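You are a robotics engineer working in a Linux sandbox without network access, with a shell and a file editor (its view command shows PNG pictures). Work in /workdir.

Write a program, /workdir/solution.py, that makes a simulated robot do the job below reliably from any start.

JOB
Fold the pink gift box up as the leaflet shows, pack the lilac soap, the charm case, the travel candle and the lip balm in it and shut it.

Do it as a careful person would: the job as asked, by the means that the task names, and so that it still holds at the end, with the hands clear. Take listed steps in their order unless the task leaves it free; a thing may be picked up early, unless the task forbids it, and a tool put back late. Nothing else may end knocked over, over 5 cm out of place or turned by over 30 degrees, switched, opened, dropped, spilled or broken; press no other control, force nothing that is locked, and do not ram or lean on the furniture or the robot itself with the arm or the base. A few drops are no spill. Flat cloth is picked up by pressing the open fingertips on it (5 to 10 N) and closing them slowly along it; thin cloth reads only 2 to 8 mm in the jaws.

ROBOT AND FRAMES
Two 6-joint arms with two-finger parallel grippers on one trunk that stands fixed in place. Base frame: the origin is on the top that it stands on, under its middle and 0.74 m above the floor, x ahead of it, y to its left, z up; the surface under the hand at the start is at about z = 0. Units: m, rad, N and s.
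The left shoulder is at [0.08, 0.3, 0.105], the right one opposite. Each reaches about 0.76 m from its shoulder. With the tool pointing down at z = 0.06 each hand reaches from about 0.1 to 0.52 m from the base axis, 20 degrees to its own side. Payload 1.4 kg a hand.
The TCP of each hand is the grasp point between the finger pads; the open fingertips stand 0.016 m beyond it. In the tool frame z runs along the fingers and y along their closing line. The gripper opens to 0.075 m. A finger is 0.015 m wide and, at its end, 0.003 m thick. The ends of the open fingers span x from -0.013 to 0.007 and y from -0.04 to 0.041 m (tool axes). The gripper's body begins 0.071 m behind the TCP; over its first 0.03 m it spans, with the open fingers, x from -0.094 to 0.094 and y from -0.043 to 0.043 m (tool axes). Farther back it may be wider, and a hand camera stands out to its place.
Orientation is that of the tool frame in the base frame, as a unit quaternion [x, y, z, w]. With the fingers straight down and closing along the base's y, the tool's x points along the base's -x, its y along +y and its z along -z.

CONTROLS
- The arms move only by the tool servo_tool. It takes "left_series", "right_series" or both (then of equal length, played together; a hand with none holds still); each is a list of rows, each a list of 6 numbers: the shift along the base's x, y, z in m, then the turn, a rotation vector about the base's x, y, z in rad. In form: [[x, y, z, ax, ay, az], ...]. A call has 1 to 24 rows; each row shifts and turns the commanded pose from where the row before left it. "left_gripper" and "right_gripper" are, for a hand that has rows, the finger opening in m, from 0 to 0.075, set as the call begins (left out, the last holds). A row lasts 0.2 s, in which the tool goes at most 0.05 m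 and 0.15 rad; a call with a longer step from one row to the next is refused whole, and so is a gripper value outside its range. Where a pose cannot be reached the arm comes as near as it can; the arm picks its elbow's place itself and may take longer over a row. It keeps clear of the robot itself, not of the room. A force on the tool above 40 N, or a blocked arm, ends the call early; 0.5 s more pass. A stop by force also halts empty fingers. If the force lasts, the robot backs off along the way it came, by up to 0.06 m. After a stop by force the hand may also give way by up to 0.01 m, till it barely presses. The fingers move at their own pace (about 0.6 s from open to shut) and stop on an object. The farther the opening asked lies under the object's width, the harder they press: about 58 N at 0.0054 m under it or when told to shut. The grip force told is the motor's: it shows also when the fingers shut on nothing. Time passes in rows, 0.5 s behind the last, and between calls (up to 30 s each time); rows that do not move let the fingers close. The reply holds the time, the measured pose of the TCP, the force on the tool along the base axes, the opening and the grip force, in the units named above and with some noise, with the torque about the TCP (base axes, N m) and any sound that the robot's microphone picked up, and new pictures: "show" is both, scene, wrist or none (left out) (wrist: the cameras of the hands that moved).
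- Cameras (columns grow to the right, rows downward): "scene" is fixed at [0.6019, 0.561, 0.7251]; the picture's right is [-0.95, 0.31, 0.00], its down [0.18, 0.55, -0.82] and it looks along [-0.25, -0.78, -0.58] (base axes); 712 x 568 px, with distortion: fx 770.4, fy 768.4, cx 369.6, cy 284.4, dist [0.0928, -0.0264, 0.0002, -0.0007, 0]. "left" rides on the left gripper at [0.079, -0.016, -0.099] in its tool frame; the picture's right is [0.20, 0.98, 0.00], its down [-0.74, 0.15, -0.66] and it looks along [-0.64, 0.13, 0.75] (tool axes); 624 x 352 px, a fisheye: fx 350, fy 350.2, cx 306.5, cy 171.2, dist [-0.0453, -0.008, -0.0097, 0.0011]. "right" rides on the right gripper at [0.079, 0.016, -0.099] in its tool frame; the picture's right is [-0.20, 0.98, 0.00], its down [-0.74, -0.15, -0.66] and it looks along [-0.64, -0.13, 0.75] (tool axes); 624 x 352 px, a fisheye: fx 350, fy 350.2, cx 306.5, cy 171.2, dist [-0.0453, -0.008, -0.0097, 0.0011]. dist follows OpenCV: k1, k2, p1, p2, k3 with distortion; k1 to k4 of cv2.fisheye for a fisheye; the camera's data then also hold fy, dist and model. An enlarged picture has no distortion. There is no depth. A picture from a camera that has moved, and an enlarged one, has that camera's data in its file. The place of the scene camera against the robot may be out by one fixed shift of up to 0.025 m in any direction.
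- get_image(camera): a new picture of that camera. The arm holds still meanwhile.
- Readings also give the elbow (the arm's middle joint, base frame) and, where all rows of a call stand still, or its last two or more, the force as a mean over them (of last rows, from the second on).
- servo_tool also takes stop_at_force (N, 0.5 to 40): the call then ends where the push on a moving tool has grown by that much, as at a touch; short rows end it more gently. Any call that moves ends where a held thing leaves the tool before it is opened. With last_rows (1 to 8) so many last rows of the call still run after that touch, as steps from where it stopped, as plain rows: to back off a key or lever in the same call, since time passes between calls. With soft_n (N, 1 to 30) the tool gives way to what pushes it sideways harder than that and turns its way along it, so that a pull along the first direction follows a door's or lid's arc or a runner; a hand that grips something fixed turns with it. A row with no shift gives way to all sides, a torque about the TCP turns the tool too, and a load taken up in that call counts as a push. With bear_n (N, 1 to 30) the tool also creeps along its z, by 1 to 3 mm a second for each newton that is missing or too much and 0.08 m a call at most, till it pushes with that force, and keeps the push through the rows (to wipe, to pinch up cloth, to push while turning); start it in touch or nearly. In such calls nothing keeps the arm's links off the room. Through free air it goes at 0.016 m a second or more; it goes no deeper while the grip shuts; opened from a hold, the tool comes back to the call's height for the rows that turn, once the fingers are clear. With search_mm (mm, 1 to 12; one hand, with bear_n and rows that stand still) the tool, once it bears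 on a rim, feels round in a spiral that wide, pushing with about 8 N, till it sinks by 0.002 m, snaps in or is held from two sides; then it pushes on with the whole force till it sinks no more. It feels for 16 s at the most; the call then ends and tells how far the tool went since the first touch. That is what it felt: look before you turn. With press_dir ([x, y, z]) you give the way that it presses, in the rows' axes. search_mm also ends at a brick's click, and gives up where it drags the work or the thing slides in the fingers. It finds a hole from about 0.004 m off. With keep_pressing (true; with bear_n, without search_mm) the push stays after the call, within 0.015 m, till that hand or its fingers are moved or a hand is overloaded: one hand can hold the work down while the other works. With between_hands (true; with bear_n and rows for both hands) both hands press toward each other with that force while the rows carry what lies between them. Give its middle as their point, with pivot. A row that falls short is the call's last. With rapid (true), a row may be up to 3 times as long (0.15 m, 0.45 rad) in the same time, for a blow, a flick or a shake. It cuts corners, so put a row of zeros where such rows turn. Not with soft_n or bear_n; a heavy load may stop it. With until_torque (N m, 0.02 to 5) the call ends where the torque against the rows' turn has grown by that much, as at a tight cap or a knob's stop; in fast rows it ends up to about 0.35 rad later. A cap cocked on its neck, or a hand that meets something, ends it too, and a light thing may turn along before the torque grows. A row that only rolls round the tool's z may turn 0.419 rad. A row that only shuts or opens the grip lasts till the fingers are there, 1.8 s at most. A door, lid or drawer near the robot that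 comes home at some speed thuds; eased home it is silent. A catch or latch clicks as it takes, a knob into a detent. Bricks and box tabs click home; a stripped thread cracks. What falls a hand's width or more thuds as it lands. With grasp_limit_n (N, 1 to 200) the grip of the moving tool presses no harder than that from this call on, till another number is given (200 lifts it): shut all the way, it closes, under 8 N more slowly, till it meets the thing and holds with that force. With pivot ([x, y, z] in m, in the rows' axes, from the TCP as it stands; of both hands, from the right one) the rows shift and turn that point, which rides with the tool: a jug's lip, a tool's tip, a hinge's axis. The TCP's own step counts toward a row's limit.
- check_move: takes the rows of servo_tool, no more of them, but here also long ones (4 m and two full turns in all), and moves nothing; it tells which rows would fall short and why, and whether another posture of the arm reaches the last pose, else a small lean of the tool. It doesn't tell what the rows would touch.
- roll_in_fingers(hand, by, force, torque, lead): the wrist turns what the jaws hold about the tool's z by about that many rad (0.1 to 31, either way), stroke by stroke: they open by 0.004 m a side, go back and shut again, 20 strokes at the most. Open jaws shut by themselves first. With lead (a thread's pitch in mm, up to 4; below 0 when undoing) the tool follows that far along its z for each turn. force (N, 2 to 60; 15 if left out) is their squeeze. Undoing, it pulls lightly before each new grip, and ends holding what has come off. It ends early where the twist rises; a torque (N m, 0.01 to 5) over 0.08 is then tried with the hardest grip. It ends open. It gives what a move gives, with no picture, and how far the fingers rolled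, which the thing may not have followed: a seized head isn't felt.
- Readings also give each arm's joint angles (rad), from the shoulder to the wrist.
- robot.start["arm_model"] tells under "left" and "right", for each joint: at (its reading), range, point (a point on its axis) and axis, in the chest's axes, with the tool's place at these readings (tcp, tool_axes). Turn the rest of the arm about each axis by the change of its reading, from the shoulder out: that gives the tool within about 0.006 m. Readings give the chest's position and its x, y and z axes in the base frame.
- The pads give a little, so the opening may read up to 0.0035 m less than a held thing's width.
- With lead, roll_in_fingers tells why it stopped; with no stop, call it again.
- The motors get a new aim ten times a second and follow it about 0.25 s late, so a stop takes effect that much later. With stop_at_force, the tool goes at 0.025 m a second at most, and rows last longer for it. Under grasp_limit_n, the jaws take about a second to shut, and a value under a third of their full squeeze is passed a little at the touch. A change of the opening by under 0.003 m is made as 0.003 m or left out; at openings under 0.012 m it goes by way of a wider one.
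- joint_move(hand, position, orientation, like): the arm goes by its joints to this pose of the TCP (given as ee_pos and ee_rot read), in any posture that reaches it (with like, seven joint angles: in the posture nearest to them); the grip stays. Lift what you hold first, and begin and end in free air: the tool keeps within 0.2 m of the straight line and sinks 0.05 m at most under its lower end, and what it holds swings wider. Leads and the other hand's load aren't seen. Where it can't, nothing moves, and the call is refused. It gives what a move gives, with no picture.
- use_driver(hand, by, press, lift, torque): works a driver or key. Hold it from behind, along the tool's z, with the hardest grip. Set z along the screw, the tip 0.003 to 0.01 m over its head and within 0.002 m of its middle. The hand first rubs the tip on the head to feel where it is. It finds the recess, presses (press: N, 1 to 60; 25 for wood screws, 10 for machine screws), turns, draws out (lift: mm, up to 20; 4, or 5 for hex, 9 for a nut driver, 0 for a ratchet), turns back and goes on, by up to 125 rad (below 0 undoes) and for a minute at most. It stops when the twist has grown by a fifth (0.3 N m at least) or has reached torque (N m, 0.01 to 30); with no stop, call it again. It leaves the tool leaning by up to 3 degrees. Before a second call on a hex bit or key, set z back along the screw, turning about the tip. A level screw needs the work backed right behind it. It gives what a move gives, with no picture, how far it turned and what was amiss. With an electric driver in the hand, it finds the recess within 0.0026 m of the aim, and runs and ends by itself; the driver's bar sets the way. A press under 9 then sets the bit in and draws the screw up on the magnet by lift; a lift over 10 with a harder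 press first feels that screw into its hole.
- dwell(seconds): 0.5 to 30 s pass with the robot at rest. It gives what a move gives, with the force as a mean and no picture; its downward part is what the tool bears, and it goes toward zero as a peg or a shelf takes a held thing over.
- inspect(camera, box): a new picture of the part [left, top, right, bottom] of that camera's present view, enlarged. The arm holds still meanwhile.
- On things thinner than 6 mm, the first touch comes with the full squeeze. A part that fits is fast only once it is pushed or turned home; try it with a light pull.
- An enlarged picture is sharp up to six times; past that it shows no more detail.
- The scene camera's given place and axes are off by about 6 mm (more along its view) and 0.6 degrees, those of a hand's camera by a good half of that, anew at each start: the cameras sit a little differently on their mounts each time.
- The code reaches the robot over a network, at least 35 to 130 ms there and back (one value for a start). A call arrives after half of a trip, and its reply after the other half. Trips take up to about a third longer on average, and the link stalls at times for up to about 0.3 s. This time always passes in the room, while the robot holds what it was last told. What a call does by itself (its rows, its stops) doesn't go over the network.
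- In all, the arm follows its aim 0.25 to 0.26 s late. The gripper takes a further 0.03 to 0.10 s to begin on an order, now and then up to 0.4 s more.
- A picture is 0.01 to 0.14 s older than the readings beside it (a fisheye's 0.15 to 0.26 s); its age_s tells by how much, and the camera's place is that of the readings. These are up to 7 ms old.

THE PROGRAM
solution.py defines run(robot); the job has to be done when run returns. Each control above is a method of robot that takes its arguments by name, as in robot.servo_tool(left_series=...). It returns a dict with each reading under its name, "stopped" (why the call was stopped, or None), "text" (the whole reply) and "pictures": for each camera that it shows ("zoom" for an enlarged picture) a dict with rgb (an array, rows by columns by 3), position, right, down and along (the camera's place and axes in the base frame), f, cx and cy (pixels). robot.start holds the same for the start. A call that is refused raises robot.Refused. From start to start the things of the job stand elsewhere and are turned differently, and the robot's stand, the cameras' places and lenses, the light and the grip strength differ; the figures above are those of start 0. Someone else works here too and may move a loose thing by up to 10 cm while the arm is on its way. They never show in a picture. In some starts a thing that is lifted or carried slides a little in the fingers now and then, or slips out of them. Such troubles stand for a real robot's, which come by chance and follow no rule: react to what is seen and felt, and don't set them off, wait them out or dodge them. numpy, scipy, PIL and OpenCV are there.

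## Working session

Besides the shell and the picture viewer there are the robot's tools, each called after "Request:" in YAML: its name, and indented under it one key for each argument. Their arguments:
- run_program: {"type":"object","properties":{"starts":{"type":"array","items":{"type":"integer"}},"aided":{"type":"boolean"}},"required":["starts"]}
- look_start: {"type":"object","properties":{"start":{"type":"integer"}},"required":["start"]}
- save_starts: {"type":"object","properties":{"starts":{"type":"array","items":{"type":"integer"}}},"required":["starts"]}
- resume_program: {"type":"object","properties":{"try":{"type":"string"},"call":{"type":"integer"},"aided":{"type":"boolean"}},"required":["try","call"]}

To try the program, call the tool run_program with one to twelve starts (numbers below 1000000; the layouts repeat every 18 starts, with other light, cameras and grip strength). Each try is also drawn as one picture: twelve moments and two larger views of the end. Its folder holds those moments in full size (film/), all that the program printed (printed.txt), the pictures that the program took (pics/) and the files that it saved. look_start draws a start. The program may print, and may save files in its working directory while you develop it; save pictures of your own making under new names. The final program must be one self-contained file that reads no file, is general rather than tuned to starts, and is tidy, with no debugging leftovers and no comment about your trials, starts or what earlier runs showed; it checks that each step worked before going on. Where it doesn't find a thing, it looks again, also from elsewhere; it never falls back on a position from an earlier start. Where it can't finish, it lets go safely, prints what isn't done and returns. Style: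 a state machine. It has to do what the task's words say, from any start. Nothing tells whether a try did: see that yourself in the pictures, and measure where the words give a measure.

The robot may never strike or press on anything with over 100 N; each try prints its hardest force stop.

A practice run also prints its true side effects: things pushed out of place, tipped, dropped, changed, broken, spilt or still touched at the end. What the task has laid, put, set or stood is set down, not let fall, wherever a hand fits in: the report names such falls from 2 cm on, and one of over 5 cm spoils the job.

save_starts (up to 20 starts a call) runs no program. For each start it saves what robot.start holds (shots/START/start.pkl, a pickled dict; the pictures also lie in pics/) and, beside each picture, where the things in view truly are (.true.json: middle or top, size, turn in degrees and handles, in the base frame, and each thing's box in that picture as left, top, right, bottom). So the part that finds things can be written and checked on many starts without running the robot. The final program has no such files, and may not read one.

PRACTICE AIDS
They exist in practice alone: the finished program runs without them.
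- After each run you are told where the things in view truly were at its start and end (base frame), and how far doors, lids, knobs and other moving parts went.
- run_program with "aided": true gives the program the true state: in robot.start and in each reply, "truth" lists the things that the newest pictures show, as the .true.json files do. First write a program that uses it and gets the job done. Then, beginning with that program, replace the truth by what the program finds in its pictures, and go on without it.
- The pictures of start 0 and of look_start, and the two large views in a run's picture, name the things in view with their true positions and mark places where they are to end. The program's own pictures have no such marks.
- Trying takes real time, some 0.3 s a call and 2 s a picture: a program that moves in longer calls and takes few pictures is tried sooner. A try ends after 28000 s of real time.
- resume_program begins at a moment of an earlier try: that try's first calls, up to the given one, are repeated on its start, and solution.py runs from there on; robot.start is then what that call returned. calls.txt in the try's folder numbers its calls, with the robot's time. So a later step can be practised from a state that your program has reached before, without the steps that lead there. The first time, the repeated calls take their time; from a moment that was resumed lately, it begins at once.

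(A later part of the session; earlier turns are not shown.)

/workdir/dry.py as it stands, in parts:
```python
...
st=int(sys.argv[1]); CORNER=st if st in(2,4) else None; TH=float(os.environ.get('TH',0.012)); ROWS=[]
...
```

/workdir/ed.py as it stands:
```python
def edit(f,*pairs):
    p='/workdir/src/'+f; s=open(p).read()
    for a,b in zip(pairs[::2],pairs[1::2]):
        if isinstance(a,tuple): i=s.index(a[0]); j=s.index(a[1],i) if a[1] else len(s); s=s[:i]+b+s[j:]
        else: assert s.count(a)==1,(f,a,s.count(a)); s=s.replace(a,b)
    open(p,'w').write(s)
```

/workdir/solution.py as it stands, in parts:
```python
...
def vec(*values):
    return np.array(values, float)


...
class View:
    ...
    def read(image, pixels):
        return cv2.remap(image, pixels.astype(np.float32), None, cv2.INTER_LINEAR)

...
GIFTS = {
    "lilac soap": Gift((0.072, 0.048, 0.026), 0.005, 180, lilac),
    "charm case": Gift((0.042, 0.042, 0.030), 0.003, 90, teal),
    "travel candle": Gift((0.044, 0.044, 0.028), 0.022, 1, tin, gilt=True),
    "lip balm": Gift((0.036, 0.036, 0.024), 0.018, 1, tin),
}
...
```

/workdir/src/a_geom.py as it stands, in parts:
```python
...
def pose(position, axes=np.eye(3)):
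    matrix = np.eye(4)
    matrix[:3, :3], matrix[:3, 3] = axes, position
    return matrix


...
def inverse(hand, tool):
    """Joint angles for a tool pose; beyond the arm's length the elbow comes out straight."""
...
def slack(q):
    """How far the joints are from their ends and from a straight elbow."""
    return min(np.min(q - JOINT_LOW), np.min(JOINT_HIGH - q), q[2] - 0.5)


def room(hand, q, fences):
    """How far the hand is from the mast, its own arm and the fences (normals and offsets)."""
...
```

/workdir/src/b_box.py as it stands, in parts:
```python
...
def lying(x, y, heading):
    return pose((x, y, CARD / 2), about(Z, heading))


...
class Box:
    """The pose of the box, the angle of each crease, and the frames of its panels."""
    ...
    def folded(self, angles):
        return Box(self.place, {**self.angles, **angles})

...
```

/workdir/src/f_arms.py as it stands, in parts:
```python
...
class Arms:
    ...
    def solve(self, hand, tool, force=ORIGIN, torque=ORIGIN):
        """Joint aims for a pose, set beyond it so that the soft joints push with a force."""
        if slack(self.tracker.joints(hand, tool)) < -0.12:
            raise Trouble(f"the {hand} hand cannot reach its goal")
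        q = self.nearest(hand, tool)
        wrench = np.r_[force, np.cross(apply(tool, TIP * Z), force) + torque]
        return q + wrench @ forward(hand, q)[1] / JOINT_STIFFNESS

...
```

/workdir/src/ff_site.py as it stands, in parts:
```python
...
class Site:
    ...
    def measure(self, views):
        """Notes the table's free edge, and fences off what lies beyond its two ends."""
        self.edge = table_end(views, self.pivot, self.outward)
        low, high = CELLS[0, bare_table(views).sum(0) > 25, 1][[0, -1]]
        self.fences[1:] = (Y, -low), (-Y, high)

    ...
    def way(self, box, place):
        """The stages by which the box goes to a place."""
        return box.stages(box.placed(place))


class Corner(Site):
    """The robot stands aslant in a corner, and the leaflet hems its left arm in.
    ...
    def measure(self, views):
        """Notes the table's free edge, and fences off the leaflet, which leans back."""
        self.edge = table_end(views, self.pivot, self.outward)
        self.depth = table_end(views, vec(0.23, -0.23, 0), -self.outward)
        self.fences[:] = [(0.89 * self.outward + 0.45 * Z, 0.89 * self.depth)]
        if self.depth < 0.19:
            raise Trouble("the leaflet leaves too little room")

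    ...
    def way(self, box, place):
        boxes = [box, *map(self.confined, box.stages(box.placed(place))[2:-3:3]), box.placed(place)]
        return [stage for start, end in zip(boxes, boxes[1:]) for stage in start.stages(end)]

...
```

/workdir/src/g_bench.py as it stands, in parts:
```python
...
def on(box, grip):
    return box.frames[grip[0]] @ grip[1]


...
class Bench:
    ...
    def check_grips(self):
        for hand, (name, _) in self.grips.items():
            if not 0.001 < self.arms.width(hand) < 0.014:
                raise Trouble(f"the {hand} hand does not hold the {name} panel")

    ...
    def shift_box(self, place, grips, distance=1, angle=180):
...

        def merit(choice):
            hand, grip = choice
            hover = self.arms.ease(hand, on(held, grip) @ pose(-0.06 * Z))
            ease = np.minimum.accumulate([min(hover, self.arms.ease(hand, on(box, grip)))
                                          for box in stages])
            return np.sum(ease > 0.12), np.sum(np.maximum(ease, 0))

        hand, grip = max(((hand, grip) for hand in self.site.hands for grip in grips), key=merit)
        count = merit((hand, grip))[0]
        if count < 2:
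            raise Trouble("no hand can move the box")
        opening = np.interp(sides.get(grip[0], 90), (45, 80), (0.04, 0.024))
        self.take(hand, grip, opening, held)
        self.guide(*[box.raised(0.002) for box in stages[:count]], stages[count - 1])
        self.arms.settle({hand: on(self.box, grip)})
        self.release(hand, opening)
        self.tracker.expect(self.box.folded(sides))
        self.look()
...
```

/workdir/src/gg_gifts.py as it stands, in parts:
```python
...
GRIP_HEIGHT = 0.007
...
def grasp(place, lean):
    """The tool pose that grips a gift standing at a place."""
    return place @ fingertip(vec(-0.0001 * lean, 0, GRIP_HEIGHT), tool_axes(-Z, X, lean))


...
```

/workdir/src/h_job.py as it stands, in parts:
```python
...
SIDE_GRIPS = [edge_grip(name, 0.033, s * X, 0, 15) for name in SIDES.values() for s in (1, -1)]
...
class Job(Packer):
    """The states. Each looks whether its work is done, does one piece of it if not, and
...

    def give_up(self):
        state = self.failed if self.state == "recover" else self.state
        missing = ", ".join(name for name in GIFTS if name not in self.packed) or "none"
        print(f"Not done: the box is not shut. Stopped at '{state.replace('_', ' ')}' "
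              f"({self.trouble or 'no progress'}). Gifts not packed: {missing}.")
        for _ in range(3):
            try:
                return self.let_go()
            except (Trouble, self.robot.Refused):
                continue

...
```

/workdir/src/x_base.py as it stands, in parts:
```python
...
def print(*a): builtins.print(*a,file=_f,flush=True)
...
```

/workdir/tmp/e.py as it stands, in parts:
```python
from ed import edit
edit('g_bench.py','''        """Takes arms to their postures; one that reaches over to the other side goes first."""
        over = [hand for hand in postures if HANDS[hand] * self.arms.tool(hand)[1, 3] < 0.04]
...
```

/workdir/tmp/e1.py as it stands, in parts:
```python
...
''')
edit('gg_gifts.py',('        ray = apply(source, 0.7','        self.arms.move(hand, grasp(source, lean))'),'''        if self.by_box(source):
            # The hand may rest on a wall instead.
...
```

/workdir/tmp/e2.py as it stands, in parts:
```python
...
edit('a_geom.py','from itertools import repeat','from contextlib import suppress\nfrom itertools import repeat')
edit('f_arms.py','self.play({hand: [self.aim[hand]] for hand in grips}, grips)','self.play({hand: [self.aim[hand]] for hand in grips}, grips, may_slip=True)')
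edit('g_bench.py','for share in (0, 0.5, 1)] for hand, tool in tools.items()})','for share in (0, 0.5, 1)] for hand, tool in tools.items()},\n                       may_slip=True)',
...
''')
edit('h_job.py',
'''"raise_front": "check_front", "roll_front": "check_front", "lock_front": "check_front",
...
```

```bash
cd /workdir && ./out 076 58 | grep -B6 -m1 'no hand' | cut -c1-130; grep -n "def slack" -A8 src/a_geom.py; grep -n "def room" -A22 src/*.py | cut -d- -f3-; cat > tmp/e.txt <<'EOF'
site=Corner(); site.measure([]); j=Job(F,site); print(site.fences)
for P in ((0.317,-0.346,52),(0.367,-0.436,28)):
  box=j.tracker.box=Box(lying(*P),S2); held=box.folded({'side+':80,'side-':80}); st=[held]+site.way(held,site.raising)
  print([(round(b.centre[0],2),round(b.centre[1],2),round(b.heading)) for b in st][::2])
  for g in SIDE_GRIPS:
    f=lambda t:'%.2f/%.2f'%(slack(inverse('right',t)),8*room('right',inverse('right',t),site.fences))
    print(g[0],'hover',f(on(held,g)@pose(-.06*Z)),*[f(on(b,g)) for b in st[::2]])
EOF
python3 tmp/st.py 4 < tmp/e.txt
```

```text
  . look 377 lr q0.60 +1 +7 +0.8
== fold_ear 377 t563 (378,-442,2) h31 s+67 fe+68 be+86 s-69 fe-78 be-85
== raise_front 377 t563 (378,-442,2) h31 s+67 fe+68 be+86 s-69 fe-78 be-85
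  . look 393 lr q0.83 +0 +6 +1.1
== raise_front 393 t589 (317,-346,2) h52 s+69 fe+68 be+86 s-69 fe-78 be-85
== recover 393 t589 (317,-346,2) h52 s+69 fe+68 be+86 s-69 fe-78 be-85
!! TROUBLE no hand can move the box ['raise_front', 'shift_box']
143:def slack(q):
144-    """How far the joints are from their ends and from a straight elbow."""
145-    return min(np.min(q - JOINT_LOW), np.min(JOINT_HIGH - q), q[2] - 0.5)
146-
147-
148-def room(hand, q, fences):
149-    """How far the hand is from the mast, its own arm and the fences (normals and offsets)."""
150-    foot = shoulder(hand) * (1, 1, 0)
151-    top = shoulder(hand) + turn(q[0] * Z) @ (0.02 * X)
src/a_geom.py:148:def room(hand, q, fences):
    """How far the hand is from the mast, its own arm and the fences (normals and offsets)."""
    foot = shoulder(hand) * (1, 1, 0)
    top = shoulder(hand) + turn(q[0] * Z) @ (0.02 * X)
    elbow = top + turn(q[0] * Z) @ turn(q[1] * Y) @ (0.264 * Z)
    balls = apply(forward(hand, q)[0], HAND_BALLS[:, :3])
    posts = [(0.042 * X, vec(-0.167, 0, 0.45), 0.017), (ORIGIN, 0.006 * Z, 0.057),
             (foot - 0.063 * Y, foot + 0.063 * Y, 0.061), (top, elbow, 0.04)]
    gaps = [norm(np.linspace(start, end, 16)[:, None] - balls, axis=2) - radius
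            for start, end, radius in posts]
    gaps += [balls @ normal + offset for normal, offset in fences]
    return (np.vstack(gaps) - HAND_BALLS[:, 3]).min()


def fingertip(point, axes, offset=0.0):
    """The tool pose that has a fingertip, so far along the closing line, at a point."""
    return pose(point - axes @ vec(0, offset, TIP), axes)


[(array([-0.6293, -0.6293,  0.45  ]), np.float64(0.21082388681076925))]
[(np.float64(0.32), np.float64(-0.35), 52), (np.float64(0.31), np.float64(-0.29), 64), (np.float64(0.28), np.float64(-0.24), 75), (np.float64(0.23), np.float64(-0.2), 84)]
side+ hover -0.53/0.22 -0.42/0.07 -0.44/-0.05 -0.57/-0.18 -0.85/-0.20
side+ hover 0.47/0.26 0.49/0.21 0.45/0.12 0.42/-0.04 0.42/-0.26
side- hover -0.06/1.13 0.16/1.17 0.17/0.82 0.15/0.63 0.09/0.59
side- hover 0.14/1.28 0.38/1.42 0.40/1.00 0.44/0.74 0.49/0.62
[(np.float64(0.37), np.float64(-0.44), 28), (np.float64(0.33), np.float64(-0.37), 43), (np.float64(0.29), np.float64(-0.31), 58), (np.float64(0.25), np.float64(-0.24), 74), (np.float64(0.21), np.float64(-0.17), 89)]
side+ hover -0.61/0.83 -0.54/0.76 -0.49/0.25 -0.56/-0.13 -0.79/-0.27 -0.97/-0.12
side+ hover 0.64/0.67 0.75/0.71 0.55/0.31 0.44/-0.01 0.40/-0.24 0.43/-0.33
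side- hover -0.41/0.69 -0.02/1.14 0.10/1.25 0.15/1.02 0.12/0.76 0.05/0.57
side- hover 0.03/1.22 0.28/1.38 0.37/1.42 0.43/1.24 0.48/0.87 0.51/0.57
```

```bash
cd /workdir && python3 - <<'EOF'
from ed import edit
edit('g_bench.py',
("        def merit(choice):","        if count < 2:"),
'''        def eases(hand, grip):
            hover = self.arms.ease(hand, on(held, grip) @ pose(-0.06 * Z))
            return np.minimum.accumulate([min(hover, self.arms.ease(hand, on(box, grip)))
                                          for box in stages])

        options = [(eases(hand, grip), hand, grip) for hand in self.site.hands for grip in grips]
        margin = 0.12 if any(min(ease[:3]) > 0.12 for ease, *_ in options) else 0.02
        ease, hand, grip = max(options, key=lambda option: (np.sum(option[0] > margin),
                                                            np.sum(np.maximum(option[0], 0))))
        count = np.sum(ease > margin)
''')
edit('gg_gifts.py',"vec(-0.0001 * lean, 0, GRIP_HEIGHT)","vec(-0.000125 * lean, 0, GRIP_HEIGHT)")
edit('h_job.py',
("    def give_up(self):","        for _ in range(3):"),
'''    def give_up(self):
        state, reason = self.state, "no progress"
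        if state in ("recover", self.failed):
            state, reason = self.failed, self.trouble
        missing = ", ".join(name for name in GIFTS if name not in self.packed) or "none"
        print(f"Not done: the box is not shut. Stopped at '{state.replace('_', ' ')}' ({reason}). "
              f"Gifts not packed: {missing}.")
''')
edit('g_bench.py','f"the {hand} hand does not hold the {name} panel"','f"the jaws do not hold the {name} panel"')
edit('f_arms.py','f"the {hand} hand cannot reach its goal"','"a hand cannot reach its goal"')
EOF
cat > mkfinal <<'EOF'
#!/usr/bin/env python3
import glob,py_compile
s=''.join(open(f).read() for f in sorted(glob.glob('/workdir/src/[a-h]*_*.py'))).rstrip()+'\n'
open('/workdir/solution.py','w').write(s); py_compile.compile('/workdir/solution.py',doraise=True)
print(len(s.split('\n')),'lines; longest',max(map(len,s.split('\n'))))
EOF
chmod +x mkfinal; TH=0.008 ./dc 2>&1 | tail -40 | cut -c1-170; python3 dry.py 0 | tail -5 | cut -c1-170
```

```text
raise_front/shift_box/release box foot=0,
raise_front/take/clamp box foot=0,
raise_front/clamp box foot=0,
raise_front/guide box foot=0,
raise_front/release box foot=0,
raise_front/hold_down/guide box foot=0,
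pinch_front/pinch arms body-body=-1,
lock_front/travel box foot=0,
lock_front/release box foot=0,
fold_tuck/take/clamp box foot=0,
fold_tuck/shift_box/guide box foot=0,
fold_wing/slide_on/travel r table=3,
fold_wing/slide_on r table=1,
crease_wings/rise l slack=-4,
crease_wings/look/pose_arms l slack=0,
pack/take/move r room=7,
pack/take/clamp r room=7,
survey clear_table clear_table clear_table clear_table clear_table clear_table centre_blank calibrate overhang overhang overhang overhang lift_sides lift_sides overhang o
   . put lilac [471, -219] [ 0.62 -0.32] [-214. -250.]
   . put charm [588, -291] [ 0.62 -0.4 ] [-196. -259.]
   . put trave [123, -30] [ 0.6  -0.48] [ 41. 220.]
   . put lip b [295, 51] [ 0.58 -0.55] [196.  73.]
   . put lilac [48, -3] [ 0.2  -0.11] [-214. -250.]
   . put charm [244, 68] [ 0.28 -0.04] [-196. -259.]
   . put trave [-208, 340] [ 0.27 -0.11] [ 41. 220.]
   . put lip b [-43, 539] [ 0.24 -0.06] [196.  73.]

== END done 578 t1080 (279,-375,2) h-108 

survey/pose_arms l leaf body=5, l leaf motor=-6, l leaf cam=-11,
overhang/rub/lower box foot=0,
survey clear_table clear_table clear_table clear_table clear_table centre_blank calibrate overhang overhang lift_sides lift_sides overhang overhang overhang lift_sides li
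   . put charm [155, 166] [ 0.62 -0.37] [-121.  378.]
   . put trave [417, -363] [ 0.6  -0.45] [  48. -188.]
   . put lip b [444, -483] [ 0.58 -0.52] [  28. -254.]
   . put lilac [-312, 316] [ 0.2  -0.11] [-181.  181.]
   . put charm [-189, 500] [ 0.28 -0.04] [-121.  378.]
   . put trave [86, -18] [ 0.27 -0.11] [  48. -188.]
   . put lip b [106, -20] [ 0.24 -0.06] [  28. -254.]
== END done 544 t1028 (262,-269,2) h-160 
lock_front/press arms body-body=12,
fold_wing/slide_on/travel l table=3, r table=3,
fold_wing/slide_on l table=3, r table=3,
raise_lid/lead l room=12,
== END done 409 t789 (261,-298,2) h-5 
```

```bash
cd /workdir && ./mkdev troubles=6 && mkdir -p old/v10 && cp src/*.py old/v10/
```

```text
(no output)
```

Request:
run_program:
  starts: [20,22,38,40,56,58,74,94,10,17,54]
  aided: true

```text
start 20: the program ran to its end; ended at 1427 s after 881 calls; force stops 2, the hardest at 40 N; side effects: none; picture: runs/077_start20/film.png
truly, at the start (base frame, m): pink gift box middle [0.262, 0.269, 0.002], turned -110.0 degrees; lilac soap middle [0.514, 0.425, 0.013], turned -10.0 degrees; pink gift box inside top [0.263, 0.269, 0.003], turned -110.0 degrees; charm case middle [0.47, 0.541, 0.015], turned 48.0 degrees; travel candle middle [0.183, 0.087, 0.014], turned 58.0 degrees; lip balm middle [0.131, 0.042, 0.012], turned -72.0 degrees; pink gift box left front ear middle [0.214, 0.406, 0.002], turned to -0.0 degrees (shut 90.0, open 0.0); leaflet middle [0.5, -0.023, 0.133], turned -141.0 degrees; pink gift box left side middle [0.299, 0.376, 0.002], turned to 0.0 degrees (shut 90.0, open 0.0); pink gift box inner wall middle [0.132, 0.315, 0.002], turned to 0.0 degrees (shut 90.0, open 0.0); pink gift box wall top middle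 [0.155, 0.307, 0.002], turned to -0.0 degrees (shut 90.0, open 0.0); pink gift box front wall middle [0.178, 0.299, 0.002], turned to -0.0 degrees (shut 90.0, open 0.0); pink gift box left back ear middle [0.382, 0.346, 0.002], turned to 0.0 degrees (shut 90.0, open 0.0); pink gift box right lid wing middle [0.391, 0.114, 0.002], turned to 0.0 degrees (shut 90.0, open 0.0); pink gift box right front ear middle [0.139, 0.193, 0.002], turned to -0.0 degrees (shut 90.0, open 0.0); pink gift box back wall middle [0.345, 0.24, 0.002], turned to -0.0 degrees (shut 90.0, open 0.0)
truly, at the end (base frame, m): pink gift box middle [0.239, 0.075, 0.002], turned -30.0 degrees; pink gift box inside top [0.24, 0.076, 0.003], turned -30.0 degrees; pink gift box lid middle [0.243, 0.081, 0.044], turned to 93.1 degrees (shut 90.0, open 0.0); pink gift box back wall middle [0.273, 0.134, 0.023], turned to 87.0 degrees (shut 90.0, open 0.0); pink gift box left back ear middle [0.212, 0.163, 0.023], turned to 89.4 degrees (shut 90.0, open 0.0); pink gift box left lid wing middle [0.166, 0.122, 0.028], turned to 90.4 degrees (shut 90.0, open 0.0); pink gift box left side middle [0.16, 0.12, 0.023], turned to 89.1 degrees (shut 90.0, open 0.0); pink gift box wall top middle [0.208, 0.02, 0.045], turned to 82.1 degrees (shut 90.0, open 0.0); pink gift box left front ear middle [0.152, 0.052, 0.023], turned to 89.5 degrees (shut 90.0, open 0.0); pink gift box lid flap middle [0.212, 0.026, 0.027], turned to 84.8 degrees (shut 90.0, open 0.0); pink gift box inner wall middle [0.21, 0.022, 0.024], turned to 98.4 degrees (shut 90.0, open 0.0); pink gift box right lid wing middle [0.317, 0.036, 0.028], turned to 90.3 degrees (shut 90.0, open 0.0); pink gift box front wall middle [0.206, 0.017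, 0.023], turned to 89.5 degrees (shut 90.0, open 0.0); pink gift box right side middle [0.319, 0.029, 0.023], turned to 90.1 degrees (shut 90.0, open 0.0); leaflet middle [0.497, -0.022, 0.133], turned -142.0 degrees
truly, parts that move: pink gift box left front ear turns from 90 (shut) to 0 (open) degrees: -0 at the start, -1.3 to 134.9 on the way, 89.5 at the end; pink gift box left side turns from 90 (shut) to 0 (open) degrees: 0 at the start, 0 to 136.4 on the way, 89.1 at the end; pink gift box inner wall turns from 90 (shut) to 0 (open) degrees: 0 at the start, 0 to 112.6 on the way, 98.4 at the end; pink gift box wall top turns from 90 (shut) to 0 (open) degrees: -0 at the start, -0 to 84.9 on the way, 82.1 at the end; pink gift box front wall turns from 90 (shut) to 0 (open) degrees: -0 at the start, -0 to 90.7 on the way, 89.5 at the end; pink gift box left back ear turns from 90 (shut) to 0 (open) degrees: 0 at the start, -1.3 to 164.5 on the way, 89.4 at the end; pink gift box right lid wing turns from 90 (shut) to 0 (open) degrees: 0 at the start, 0 to 172 on the way, 90.3 at the end; pink gift box right front ear turns from 90 (shut) to 0 (open) degrees: -0 at the start, -1.4 to 151 on the way, 89.6 at the end

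start 22: the program ran to its end; ended at 1789 s after 1099 calls; force stops 1, the hardest at 40 N; side effects: none; picture: runs/077_start22/film.png
truly, at the start (base frame, m): pink gift box middle [0.279, -0.375, 0.002], turned -18.0 degrees; lilac soap middle [0.154, -0.106, 0.013], turned -106.0 degrees; pink gift box inside top [0.279, -0.374, 0.003], turned -18.0 degrees; charm case middle [0.037, -0.109, 0.015], turned -102.0 degrees; travel candle middle [0.477, -0.445, 0.014], turned 169.0 degrees; lip balm middle [0.28, -0.601, 0.012], turned -128.0 degrees; pink gift box right back ear middle [0.413, -0.326, 0.002], turned to 0.0 degrees (shut 90.0, open 0.0); pink gift box right lid wing middle [0.429, -0.241, 0.002], turned to 0.0 degrees (shut 90.0, open 0.0); pink gift box back wall middle [0.305, -0.291, 0.002], turned to -0.0 degrees (shut 90.0, open 0.0); pink gift box lid middle [0.33, -0.212, 0.002], turned to -0.0 degrees (shut 90.0, open 0.0); pink gift box right side middle [0.386, -0.41, 0.002], turned to 0.0 degrees (shut 90.0, open 0.0); pink gift box lid flap middle [0.354, -0.137, 0.002], turned to 0.0 degrees (shut 90.0, open 0.0); pink gift box left lid wing middle [0.233, -0.178, 0.002], turned to 0.0 degrees (shut 90.0, open 0.0); pink gift box left back ear middle [0.197, -0.258, 0.002], turned to 0.0 degrees (shut 90.0, open 0.0); pink gift box right front ear middle [0.359, -0.496, 0.002], turned to -0.0 degrees (shut 90.0, open 0.0); pink gift box front wall middle [0.252, -0.459, 0.002], turned to -0.0 degrees (shut 90.0, open 0.0)
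truly, at the end (base frame, m): pink gift box middle [0.258, -0.098, 0.002], turned -142.0 degrees; lilac soap middle [0.213, -0.132, 0.016], turned 42.0 degrees; pink gift box inside top [0.259, -0.1, 0.003], turned -142.0 degrees; charm case middle [0.293, -0.061, 0.018], turned 39.0 degrees; travel candle middle [0.291, -0.118, 0.017], turned -47.0 degrees; lip balm middle [0.246, -0.091, 0.015], turned -61.0 degrees; pink gift box lid flap middle [0.306, -0.159, 0.164], turned to 69.2 degrees (shut 90.0, open 0.0); pink gift box right lid wing middle [0.237, -0.214, 0.1], turned to 82.6 degrees (shut 90.0, open 0.0); pink gift box lid middle [0.316, -0.171, 0.097], turned to 38.1 degrees (shut 90.0, open 0.0); pink gift box inner wall middle [0.207, -0.034, 0.047], turned to 62.4 degrees (shut 90.0, open 0.0); pink gift box left lid wing middle [0.377, -0.103, 0.1], turned to 78.0 degrees (shut 90.0, open 0.0); pink gift box right front ear middle [0.157, -0.089, 0.03], turned to 75.1 degrees (shut 90.0, open 0.0); pink gift box wall top middle [0.196, -0.02, 0.033], turned to 44.9 degrees (shut 90.0, open 0.0); pink gift box right side middle [0.182, -0.16, 0.022], turned to 72.2 degrees (shut 90.0, open 0.0); pink gift box right back ear middle [0.24, -0.196, 0.029], turned to 86.5 degrees (shut 90.0, open 0.0); pink gift box front wall middle [0.207, -0.033, 0.015], turned to 39.8 degrees (shut 90.0, open 0.0)
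truly, parts that move: pink gift box right back ear turns from 90 (shut) to 0 (open) degrees: 0 at the start, -1.4 to 165.9 on the way, 86.5 at the end; pink gift box right lid wing turns from 90 (shut) to 0 (open) degrees: 0 at the start, 0 to 172 on the way, 82.6 at the end; pink gift box back wall turns from 90 (shut) to 0 (open) degrees: -0 at the start, -0.7 to 99.1 on the way, 51.9 at the end; pink gift box lid turns from 90 (shut) to 0 (open) degrees: -0 at the start, -0.6 to 71.3 on the way, 38.1 at the end; pink gift box right side turns from 90 (shut) to 0 (open) degrees: 0 at the start, 0 to 136.2 on the way, 72.2 at the end; pink gift box lid flap turns from 90 (shut) to 0 (open) degrees: 0 at the start, 0 to 123.4 on the way, 69.2 at the end; pink gift box left lid wing turns from 90 (shut) to 0 (open) degrees: 0 at the start, 0 to 172 on the way, 78 at the end; pink gift box left back ear turns from 90 (shut) to 0 (open) degrees: 0 at the start, -1.4 to 165.1 on the way, 84 at the end

start 38: the program ran to its end; ended at 1303 s after 789 calls; force stops 1, the hardest at 40 N; side effects: none; picture: runs/077_start38/film.png
truly, at the start (base frame, m): pink gift box middle [0.262, 0.269, 0.002], turned -110.0 degrees; lilac soap middle [0.514, 0.425, 0.013], turned -10.0 degrees; pink gift box inside top [0.263, 0.269, 0.003], turned -110.0 degrees; charm case middle [0.47, 0.541, 0.015], turned 48.0 degrees; travel candle middle [0.183, 0.087, 0.014], turned 58.0 degrees; lip balm middle [0.131, 0.042, 0.012], turned -72.0 degrees; pink gift box left front ear middle [0.214, 0.406, 0.002], turned to -0.0 degrees (shut 90.0, open 0.0); leaflet middle [0.5, -0.023, 0.133], turned -141.0 degrees; pink gift box left side middle [0.299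, 0.376, 0.002], turned to 0.0 degrees (shut 90.0, open 0.0); pink gift box inner wall middle [0.132, 0.315, 0.002], turned to 0.0 degrees (shut 90.0, open 0.0); pink gift box wall top middle [0.155, 0.307, 0.002], turned to -0.0 degrees (shut 90.0, open 0.0); pink gift box front wall middle [0.178, 0.299, 0.002], turned to -0.0 degrees (shut 90.0, open 0.0); pink gift box left back ear middle [0.382, 0.346, 0.002], turned to 0.0 degrees (shut 90.0, open 0.0); pink gift box right lid wing middle [0.391, 0.114, 0.002], turned to 0.0 degrees (shut 90.0, open 0.0); pink gift box right front ear middle [0.139, 0.193, 0.002], turned to -0.0 degrees (shut 90.0, open 0.0); pink gift box back wall middle [0.345, 0.24, 0.002], turned to -0.0 degrees (shut 90.0, open 0.0)
truly, at the end (base frame, m): pink gift box middle [0.24, 0.07, 0.002], turned -31.0 degrees; pink gift box inside top [0.241, 0.072, 0.003], turned -31.0 degrees; pink gift box lid middle [0.243, 0.076, 0.044], turned to 93.2 degrees (shut 90.0, open 0.0); pink gift box left lid wing middle [0.167, 0.118, 0.028], turned to 88.9 degrees (shut 90.0, open 0.0); pink gift box left back ear middle [0.214, 0.159, 0.023], turned to 89.4 degrees (shut 90.0, open 0.0); pink gift box left side middle [0.161, 0.117, 0.023], turned to 89.1 degrees (shut 90.0, open 0.0); pink gift box back wall middle [0.274, 0.128, 0.023], turned to 87.0 degrees (shut 90.0, open 0.0); pink gift box wall top middle [0.207, 0.015, 0.045], turned to 83.6 degrees (shut 90.0, open 0.0); pink gift box left front ear middle [0.152, 0.048, 0.023], turned to 89.5 degrees (shut 90.0, open 0.0); pink gift box right back ear middle [0.33, 0.091, 0.023], turned to 89.3 degrees (shut 90.0, open 0.0); pink gift box lid flap middle [0.211, 0.022, 0.027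], turned to 84.6 degrees (shut 90.0, open 0.0); pink gift box inner wall middle [0.209, 0.018, 0.024], turned to 96.9 degrees (shut 90.0, open 0.0); pink gift box front wall middle [0.206, 0.013, 0.023], turned to 89.4 degrees (shut 90.0, open 0.0); pink gift box right lid wing middle [0.317, 0.03, 0.028], turned to 89.3 degrees (shut 90.0, open 0.0); pink gift box right side middle [0.319, 0.024, 0.023], turned to 89.9 degrees (shut 90.0, open 0.0); pink gift box right front ear middle [0.263, -0.017, 0.023], turned to 89.5 degrees (shut 90.0, open 0.0)
truly, parts that move: pink gift box left front ear turns from 90 (shut) to 0 (open) degrees: -0 at the start, -1.3 to 133.5 on the way, 89.5 at the end; pink gift box left side turns from 90 (shut) to 0 (open) degrees: 0 at the start, 0 to 136.5 on the way, 89.1 at the end; pink gift box inner wall turns from 90 (shut) to 0 (open) degrees: 0 at the start, -0.1 to 111.9 on the way, 96.9 at the end; pink gift box wall top turns from 90 (shut) to 0 (open) degrees: -0 at the start, -0.1 to 86.2 on the way, 83.6 at the end; pink gift box front wall turns from 90 (shut) to 0 (open) degrees: -0 at the start, -0.8 to 90.7 on the way, 89.4 at the end; pink gift box left back ear turns from 90 (shut) to 0 (open) degrees: 0 at the start, -1.5 to 165.5 on the way, 89.4 at the end; pink gift box right lid wing turns from 90 (shut) to 0 (open) degrees: 0 at the start, 0 to 172 on the way, 89.3 at the end; pink gift box right front ear turns from 90 (shut) to 0 (open) degrees: -0 at the start, -1.8 to 150.6 on the way, 89.5 at the end

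start 40: the program ran to its end; ended at 1435 s after 882 calls; force stops 0; side effects: none; picture: runs/077_start40/film.png
truly, at the start (base frame, m): pink gift box middle [0.279, -0.375, 0.002], turned -18.0 degrees; lilac soap middle [0.154, -0.106, 0.013], turned -106.0 degrees; pink gift box inside top [0.279, -0.374, 0.003], turned -18.0 degrees; charm case middle [0.037, -0.109, 0.015], turned -102.0 degrees; travel candle middle [0.477, -0.445, 0.014], turned 169.0 degrees; lip balm middle [0.28, -0.601, 0.012], turned -128.0 degrees; pink gift box right back ear middle [0.413, -0.326, 0.002], turned to 0.0 degrees (shut 90.0, open 0.0); pink gift box right lid wing middle [0.429, -0.241, 0.002], turned to 0.0 degrees (shut 90.0, open 0.0); pink gift box back wall middle [0.305, -0.291, 0.002], turned to -0.0 degrees (shut 90.0, open 0.0); pink gift box lid middle [0.33, -0.212, 0.002], turned to -0.0 degrees (shut 90.0, open 0.0); pink gift box right side middle [0.386, -0.41, 0.002], turned to 0.0 degrees (shut 90.0, open 0.0); pink gift box lid flap middle [0.354, -0.137, 0.002], turned to 0.0 degrees (shut 90.0, open 0.0); pink gift box left lid wing middle [0.233, -0.178, 0.002], turned to 0.0 degrees (shut 90.0, open 0.0); pink gift box left back ear middle [0.197, -0.258, 0.002], turned to 0.0 degrees (shut 90.0, open 0.0); pink gift box right front ear middle [0.359, -0.496, 0.002], turned to -0.0 degrees (shut 90.0, open 0.0); pink gift box front wall middle [0.252, -0.459, 0.002], turned to -0.0 degrees (shut 90.0, open 0.0)
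truly, at the end (base frame, m): pink gift box middle [0.253, -0.062, 0.002], turned -137.0 degrees; lilac soap middle [0.205, -0.085, 0.016], turned 32.0 degrees; charm case middle [0.278, -0.021, 0.018], turned 44.0 degrees; lip balm middle [0.238, -0.046, 0.015], turned -54.0 degrees; pink gift box lid flap middle [0.216, -0.023, 0.104], turned to 19.9 degrees (shut 90.0, open 0.0); pink gift box right lid wing middle [0.194, -0.127, 0.06], turned to 88.4 degrees (shut 90.0, open 0.0); pink gift box lid middle [0.265, -0.075, 0.073], turned to 68.8 degrees (shut 90.0, open 0.0); pink gift box wall top middle [0.209, -0.016, 0.045], turned to 77.8 degrees (shut 90.0, open 0.0); pink gift box right side middle [0.186, -0.125, 0.023], turned to 88.8 degrees (shut 90.0, open 0.0); pink gift box right front ear middle [0.162, -0.06, 0.024], turned to 89.5 degrees (shut 90.0, open 0.0); pink gift box right back ear middle [0.248, -0.155, 0.023], turned to 88.9 degrees (shut 90.0, open 0.0); pink gift box inner wall middle [0.212, -0.019, 0.025], turned to 101.0 degrees (shut 90.0, open 0.0); pink gift box front wall middle [0.207, -0.013, 0.023], turned to 89.5 degrees (shut 90.0, open 0.0); pink gift box back wall middle [0.3, -0.112, 0.023], turned to 83.2 degrees (shut 90.0, open 0.0); pink gift box left lid wing middle [0.321, -0.007, 0.06], turned to 88.7 degrees (shut 90.0, open 0.0); pink gift box left side middle [0.32, 0.001, 0.023], turned to 88.8 degrees (shut 90.0, open 0.0)
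truly, parts that move: pink gift box right back ear turns from 90 (shut) to 0 (open) degrees: 0 at the start, -1.7 to 166.3 on the way, 88.9 at the end; pink gift box right lid wing turns from 90 (shut) to 0 (open) degrees: 0 at the start, 0 to 172 on the way, 88.4 at the end; pink gift box back wall turns from 90 (shut) to 0 (open) degrees: -0 at the start, -0.8 to 87.4 on the way, 83.2 at the end; pink gift box lid turns from 90 (shut) to 0 (open) degrees: -0 at the start, -0.3 to 113.8 on the way, 68.8 at the end; pink gift box right side turns from 90 (shut) to 0 (open) degrees: 0 at the start, 0 to 136.4 on the way, 88.8 at the end; pink gift box lid flap turns from 90 (shut) to 0 (open) degrees: 0 at the start, 0 to 48.2 on the way, 19.9 at the end; pink gift box left lid wing turns from 90 (shut) to 0 (open) degrees: 0 at the start, 0 to 172 on the way, 88.7 at the end; pink gift box left back ear turns from 90 (shut) to 0 (open) degrees: 0 at the start, -1.2 to 165.3 on the way, 89 at the end

start 56: the program ran to its end; ended at 1353 s after 821 calls; force stops 0; side effects: none; picture: runs/077_start56/film.png
truly, at the start (base frame, m): pink gift box middle [0.262, 0.269, 0.002], turned -110.0 degrees; lilac soap middle [0.514, 0.425, 0.013], turned -10.0 degrees; pink gift box inside top [0.263, 0.269, 0.003], turned -110.0 degrees; charm case middle [0.47, 0.541, 0.015], turned 48.0 degrees; travel candle middle [0.183, 0.087, 0.014], turned 58.0 degrees; lip balm middle [0.131, 0.042, 0.012], turned -72.0 degrees; pink gift box left front ear middle [0.214, 0.406, 0.002], turned to -0.0 degrees (shut 90.0, open 0.0); leaflet middle [0.5, -0.023, 0.133], turned -141.0 degrees; pink gift box left side middle [0.299, 0.376, 0.002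], turned to 0.0 degrees (shut 90.0, open 0.0); pink gift box inner wall middle [0.132, 0.315, 0.002], turned to 0.0 degrees (shut 90.0, open 0.0); pink gift box wall top middle [0.155, 0.307, 0.002], turned to -0.0 degrees (shut 90.0, open 0.0); pink gift box front wall middle [0.178, 0.299, 0.002], turned to -0.0 degrees (shut 90.0, open 0.0); pink gift box left back ear middle [0.382, 0.346, 0.002], turned to 0.0 degrees (shut 90.0, open 0.0); pink gift box right lid wing middle [0.391, 0.114, 0.002], turned to 0.0 degrees (shut 90.0, open 0.0); pink gift box right front ear middle [0.139, 0.193, 0.002], turned to -0.0 degrees (shut 90.0, open 0.0); pink gift box back wall middle [0.345, 0.24, 0.002], turned to -0.0 degrees (shut 90.0, open 0.0)
truly, at the end (base frame, m): pink gift box middle [0.239, 0.071, 0.002], turned -30.0 degrees; pink gift box inside top [0.24, 0.072, 0.003], turned -30.0 degrees; pink gift box lid middle [0.242, 0.077, 0.044], turned to 93.2 degrees (shut 90.0, open 0.0); pink gift box left lid wing middle [0.165, 0.118, 0.028], turned to 89.2 degrees (shut 90.0, open 0.0); pink gift box back wall middle [0.272, 0.13, 0.023], turned to 87.0 degrees (shut 90.0, open 0.0); pink gift box left back ear middle [0.212, 0.159, 0.023], turned to 89.4 degrees (shut 90.0, open 0.0); pink gift box left side middle [0.159, 0.116, 0.023], turned to 89.1 degrees (shut 90.0, open 0.0); pink gift box wall top middle [0.207, 0.016, 0.045], turned to 83.1 degrees (shut 90.0, open 0.0); pink gift box left front ear middle [0.151, 0.048, 0.023], turned to 89.5 degrees (shut 90.0, open 0.0); pink gift box right back ear middle [0.329, 0.092, 0.023], turned to 89.4 degrees (shut 90.0, open 0.0); pink gift box lid flap middle [0.211, 0.022, 0.027], turned to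 84.6 degrees (shut 90.0, open 0.0); pink gift box inner wall middle [0.209, 0.018, 0.024], turned to 97.4 degrees (shut 90.0, open 0.0); pink gift box front wall middle [0.206, 0.013, 0.023], turned to 89.4 degrees (shut 90.0, open 0.0); pink gift box right lid wing middle [0.317, 0.031, 0.028], turned to 89.1 degrees (shut 90.0, open 0.0); pink gift box right side middle [0.318, 0.025, 0.023], turned to 89.1 degrees (shut 90.0, open 0.0); pink gift box right front ear middle [0.263, -0.016, 0.023], turned to 89.5 degrees (shut 90.0, open 0.0)
truly, parts that move: pink gift box left front ear turns from 90 (shut) to 0 (open) degrees: -0 at the start, -1.3 to 134.1 on the way, 89.5 at the end; pink gift box left side turns from 90 (shut) to 0 (open) degrees: 0 at the start, 0 to 136.1 on the way, 89.1 at the end; pink gift box inner wall turns from 90 (shut) to 0 (open) degrees: 0 at the start, 0 to 112 on the way, 97.4 at the end; pink gift box wall top turns from 90 (shut) to 0 (open) degrees: -0 at the start, -0 to 86.3 on the way, 83.1 at the end; pink gift box front wall turns from 90 (shut) to 0 (open) degrees: -0 at the start, -0 to 90.7 on the way, 89.4 at the end; pink gift box left back ear turns from 90 (shut) to 0 (open) degrees: 0 at the start, -1.3 to 164 on the way, 89.4 at the end; pink gift box right lid wing turns from 90 (shut) to 0 (open) degrees: 0 at the start, 0 to 172 on the way, 89.1 at the end; pink gift box right front ear turns from 90 (shut) to 0 (open) degrees: -0 at the start, -1.6 to 149.8 on the way, 89.5 at the end

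start 58: the program ran to its end; ended at 1752 s after 1132 calls; force stops 0; side effects: none; picture: runs/077_start58/film.png
truly, at the start (base frame, m): pink gift box middle [0.279, -0.375, 0.002], turned -18.0 degrees; lilac soap middle [0.154, -0.106, 0.013], turned -106.0 degrees; pink gift box inside top [0.279, -0.374, 0.003], turned -18.0 degrees; charm case middle [0.037, -0.109, 0.015], turned -102.0 degrees; travel candle middle [0.477, -0.445, 0.014], turned 169.0 degrees; lip balm middle [0.28, -0.601, 0.012], turned -128.0 degrees; pink gift box right back ear middle [0.413, -0.326, 0.002], turned to 0.0 degrees (shut 90.0, open 0.0); pink gift box right lid wing middle [0.429, -0.241, 0.002], turned to 0.0 degrees (shut 90.0, open 0.0); pink gift box back wall middle [0.305, -0.291, 0.002], turned to -0.0 degrees (shut 90.0, open 0.0); pink gift box lid middle [0.33, -0.212, 0.002], turned to -0.0 degrees (shut 90.0, open 0.0); pink gift box right side middle [0.386, -0.41, 0.002], turned to 0.0 degrees (shut 90.0, open 0.0); pink gift box lid flap middle [0.354, -0.137, 0.002], turned to 0.0 degrees (shut 90.0, open 0.0); pink gift box left lid wing middle [0.233, -0.178, 0.002], turned to 0.0 degrees (shut 90.0, open 0.0); pink gift box left back ear middle [0.197, -0.258, 0.002], turned to 0.0 degrees (shut 90.0, open 0.0); pink gift box right front ear middle [0.359, -0.496, 0.002], turned to -0.0 degrees (shut 90.0, open 0.0); pink gift box front wall middle [0.252, -0.459, 0.002], turned to -0.0 degrees (shut 90.0, open 0.0)
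truly, at the end (base frame, m): pink gift box middle [0.264, -0.116, 0.002], turned -146.0 degrees; lilac soap middle [0.223, -0.144, 0.016], turned 33.0 degrees; pink gift box inside top [0.265, -0.117, 0.003], turned -146.0 degrees; charm case middle [0.303, -0.083, 0.018], turned -56.0 degrees; travel candle middle [0.295, -0.14, 0.017], turned -68.0 degrees; lip balm middle [0.262, -0.102, 0.015], turned -22.0 degrees; pink gift box lid flap middle [0.307, -0.179, 0.163], turned to 72.1 degrees (shut 90.0, open 0.0); pink gift box right lid wing middle [0.235, -0.229, 0.099], turned to 87.1 degrees (shut 90.0, open 0.0); pink gift box lid middle [0.316, -0.193, 0.097], turned to 38.9 degrees (shut 90.0, open 0.0); pink gift box left lid wing middle [0.381, -0.13, 0.099], turned to 83.8 degrees (shut 90.0, open 0.0); pink gift box inner wall middle [0.213, -0.042, 0.042], turned to 65.2 degrees (shut 90.0, open 0.0); pink gift box right front ear middle [0.163, -0.099, 0.03], turned to 73.6 degrees (shut 90.0, open 0.0); pink gift box wall top middle [0.204, -0.029, 0.025], turned to 46.9 degrees (shut 90.0, open 0.0); pink gift box right side middle [0.182, -0.172, 0.022], turned to 71.2 degrees (shut 90.0, open 0.0); pink gift box right back ear middle [0.238, -0.212, 0.03], turned to 86.0 degrees (shut 90.0, open 0.0); pink gift box front wall middle [0.215, -0.045, 0.012], turned to 27.9 degrees (shut 90.0, open 0.0)
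truly, parts that move: pink gift box right back ear turns from 90 (shut) to 0 (open) degrees: 0 at the start, -1.6 to 165.7 on the way, 86 at the end; pink gift box right lid wing turns from 90 (shut) to 0 (open) degrees: 0 at the start, 0 to 172 on the way, 87.1 at the end; pink gift box back wall turns from 90 (shut) to 0 (open) degrees: -0 at the start, -1.4 to 96.6 on the way, 51.4 at the end; pink gift box lid turns from 90 (shut) to 0 (open) degrees: -0 at the start, -0.6 to 71.9 on the way, 38.9 at the end; pink gift box right side turns from 90 (shut) to 0 (open) degrees: 0 at the start, 0 to 136.4 on the way, 71.2 at the end; pink gift box lid flap turns from 90 (shut) to 0 (open) degrees: 0 at the start, 0 to 124 on the way, 72.1 at the end; pink gift box left lid wing turns from 90 (shut) to 0 (open) degrees: 0 at the start, 0 to 172 on the way, 83.8 at the end; pink gift box left back ear turns from 90 (shut) to 0 (open) degrees: 0 at the start, -1.4 to 165.7 on the way, 84.4 at the end
Not done: the box is not shut. Stopped at 'check lid' (no progress). Gifts not packed: none.

start 74: the program ran to its end; ended at 1275 s after 782 calls; force stops 0; side effects: none; picture: runs/077_start74/film.png
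truly, at the start (base frame, m): pink gift box middle [0.262, 0.269, 0.002], turned -110.0 degrees; lilac soap middle [0.514, 0.425, 0.013], turned -10.0 degrees; pink gift box inside top [0.263, 0.269, 0.003], turned -110.0 degrees; charm case middle [0.47, 0.541, 0.015], turned 48.0 degrees; travel candle middle [0.183, 0.087, 0.014], turned 58.0 degrees; lip balm middle [0.131, 0.042, 0.012], turned -72.0 degrees; pink gift box left front ear middle [0.214, 0.406, 0.002], turned to -0.0 degrees (shut 90.0, open 0.0); leaflet middle [0.5, -0.023, 0.133], turned -141.0 degrees; pink gift box left side middle [0.299, 0.376, 0.002], turned to 0.0 degrees (shut 90.0, open 0.0); pink gift box inner wall middle [0.132, 0.315, 0.002], turned to 0.0 degrees (shut 90.0, open 0.0); pink gift box wall top middle [0.155, 0.307, 0.002], turned to -0.0 degrees (shut 90.0, open 0.0); pink gift box front wall middle [0.178, 0.299, 0.002], turned to -0.0 degrees (shut 90.0, open 0.0); pink gift box left back ear middle [0.382, 0.346, 0.002], turned to 0.0 degrees (shut 90.0, open 0.0); pink gift box right lid wing middle [0.391, 0.114, 0.002], turned to 0.0 degrees (shut 90.0, open 0.0); pink gift box right front ear middle [0.139, 0.193, 0.002], turned to -0.0 degrees (shut 90.0, open 0.0); pink gift box back wall middle [0.345, 0.24, 0.002], turned to -0.0 degrees (shut 90.0, open 0.0)
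truly, at the end (base frame, m): pink gift box middle [0.236, 0.072, 0.002], turned -29.0 degrees; pink gift box inside top [0.237, 0.074, 0.003], turned -29.0 degrees; pink gift box lid middle [0.24, 0.078, 0.044], turned to 93.3 degrees (shut 90.0, open 0.0); pink gift box left lid wing middle [0.163, 0.119, 0.028], turned to 89.5 degrees (shut 90.0, open 0.0); pink gift box back wall middle [0.27, 0.131, 0.023], turned to 87.1 degrees (shut 90.0, open 0.0); pink gift box left back ear middle [0.209, 0.16, 0.023], turned to 89.4 degrees (shut 90.0, open 0.0); pink gift box left side middle [0.156, 0.117, 0.023], turned to 89.1 degrees (shut 90.0, open 0.0); pink gift box wall top middle [0.205, 0.017, 0.045], turned to 84.2 degrees (shut 90.0, open 0.0); pink gift box right back ear middle [0.326, 0.094, 0.023], turned to 89.3 degrees (shut 90.0, open 0.0); pink gift box lid flap middle [0.209, 0.024, 0.027], turned to 84.5 degrees (shut 90.0, open 0.0); pink gift box inner wall middle [0.207, 0.02, 0.024], turned to 96.3 degrees (shut 90.0, open 0.0); pink gift box front wall middle [0.204, 0.014, 0.023], turned to 89.4 degrees (shut 90.0, open 0.0); pink gift box right lid wing middle [0.315, 0.033, 0.028], turned to 89.8 degrees (shut 90.0, open 0.0); pink gift box right side middle [0.316, 0.027, 0.023], turned to 89.5 degrees (shut 90.0, open 0.0); pink gift box right front ear middle [0.262, -0.015, 0.023], turned to 89.5 degrees (shut 90.0, open 0.0); leaflet middle [0.497, -0.022, 0.133], turned -142.0 degrees
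truly, parts that move: pink gift box left front ear turns from 90 (shut) to 0 (open) degrees: -0 at the start, -1.3 to 135.2 on the way, 89.5 at the end; pink gift box left side turns from 90 (shut) to 0 (open) degrees: 0 at the start, 0 to 136.5 on the way, 89.1 at the end; pink gift box inner wall turns from 90 (shut) to 0 (open) degrees: 0 at the start, 0 to 113.5 on the way, 96.3 at the end; pink gift box wall top turns from 90 (shut) to 0 (open) degrees: -0 at the start, -0 to 87.2 on the way, 84.2 at the end; pink gift box front wall turns from 90 (shut) to 0 (open) degrees: -0 at the start, -0 to 90.7 on the way, 89.4 at the end; pink gift box left back ear turns from 90 (shut) to 0 (open) degrees: 0 at the start, -1.5 to 164.8 on the way, 89.4 at the end; pink gift box right lid wing turns from 90 (shut) to 0 (open) degrees: 0 at the start, 0 to 172 on the way, 89.8 at the end; pink gift box right front ear turns from 90 (shut) to 0 (open) degrees: -0 at the start, -1.7 to 155.8 on the way, 89.5 at the end

start 94: the program ran to its end; ended at 1937 s after 1274 calls; force stops 0; side effects: none; picture: runs/077_start94/film.png
truly, at the start (base frame, m): pink gift box middle [0.279, -0.375, 0.002], turned -18.0 degrees; lilac soap middle [0.154, -0.106, 0.013], turned -106.0 degrees; pink gift box inside top [0.279, -0.374, 0.003], turned -18.0 degrees; travel candle middle [0.477, -0.445, 0.014], turned 169.0 degrees; lip balm middle [0.28, -0.601, 0.012], turned -128.0 degrees; pink gift box right back ear middle [0.413, -0.326, 0.002], turned to 0.0 degrees (shut 90.0, open 0.0); pink gift box right lid wing middle [0.429, -0.241, 0.002], turned to 0.0 degrees (shut 90.0, open 0.0); pink gift box back wall middle [0.305, -0.291, 0.002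], turned to -0.0 degrees (shut 90.0, open 0.0); pink gift box lid middle [0.33, -0.212, 0.002], turned to -0.0 degrees (shut 90.0, open 0.0); pink gift box right side middle [0.386, -0.41, 0.002], turned to 0.0 degrees (shut 90.0, open 0.0); pink gift box lid flap middle [0.354, -0.137, 0.002], turned to 0.0 degrees (shut 90.0, open 0.0); pink gift box left lid wing middle [0.233, -0.178, 0.002], turned to 0.0 degrees (shut 90.0, open 0.0); pink gift box left back ear middle [0.197, -0.258, 0.002], turned to 0.0 degrees (shut 90.0, open 0.0); pink gift box right front ear middle [0.359, -0.496, 0.002], turned to -0.0 degrees (shut 90.0, open 0.0); pink gift box front wall middle [0.252, -0.459, 0.002], turned to -0.0 degrees (shut 90.0, open 0.0); pink gift box left side middle [0.171, -0.341, 0.002], turned to 0.0 degrees (shut 90.0, open 0.0)
truly, at the end (base frame, m): pink gift box middle [0.239, -0.06, 0.002], turned -151.0 degrees; lilac soap middle [0.201, -0.085, 0.016], turned 29.0 degrees; pink gift box inside top [0.24, -0.062, 0.003], turned -151.0 degrees; charm case middle [0.276, -0.019, 0.018], turned 29.0 degrees; travel candle middle [0.272, -0.087, 0.017], turned -74.0 degrees; lip balm middle [0.236, -0.028, 0.015], turned -81.0 degrees; pink gift box lid flap middle [0.275, -0.124, 0.162], turned to 72.3 degrees (shut 90.0, open 0.0); pink gift box right lid wing middle [0.2, -0.169, 0.099], turned to 88.0 degrees (shut 90.0, open 0.0); pink gift box lid middle [0.285, -0.14, 0.096], turned to 41.2 degrees (shut 90.0, open 0.0); pink gift box left lid wing middle [0.353, -0.083, 0.099], turned to 89.4 degrees (shut 90.0, open 0.0); pink gift box wall top middle [0.208, -0.005, 0.046], turned to 72.5 degrees (shut 90.0, open 0.0); pink gift box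 right side middle [0.159, -0.105, 0.023], turned to 88.3 degrees (shut 90.0, open 0.0); pink gift box right back ear middle [0.212, -0.15, 0.024], turned to 86.5 degrees (shut 90.0, open 0.0); pink gift box right front ear middle [0.152, -0.037, 0.024], turned to 89.6 degrees (shut 90.0, open 0.0); pink gift box inner wall middle [0.21, -0.008, 0.025], turned to 106.1 degrees (shut 90.0, open 0.0); pink gift box front wall middle [0.207, -0.002, 0.023], turned to 89.6 degrees (shut 90.0, open 0.0)
truly, parts that move: pink gift box right back ear turns from 90 (shut) to 0 (open) degrees: 0 at the start, -1.6 to 166.9 on the way, 86.5 at the end; pink gift box right lid wing turns from 90 (shut) to 0 (open) degrees: 0 at the start, 0 to 172 on the way, 88 at the end; pink gift box back wall turns from 90 (shut) to 0 (open) degrees: -0 at the start, -0.9 to 90.6 on the way, 66.4 at the end; pink gift box lid turns from 90 (shut) to 0 (open) degrees: -0 at the start, -0.5 to 76.3 on the way, 41.2 at the end; pink gift box right side turns from 90 (shut) to 0 (open) degrees: 0 at the start, 0 to 136.5 on the way, 88.3 at the end; pink gift box lid flap turns from 90 (shut) to 0 (open) degrees: 0 at the start, 0 to 124.7 on the way, 72.3 at the end; pink gift box left lid wing turns from 90 (shut) to 0 (open) degrees: 0 at the start, 0 to 172 on the way, 89.4 at the end; pink gift box left back ear turns from 90 (shut) to 0 (open) degrees: 0 at the start, -1.4 to 164.3 on the way, 87.6 at the end
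Not done: the box is not shut. Stopped at 'raise lid' (no progress). Gifts not packed: none.

start 10: the program ran to its end; ended at 992 s after 602 calls; force stops 0; side effects: none; picture: runs/077_start10/film.png
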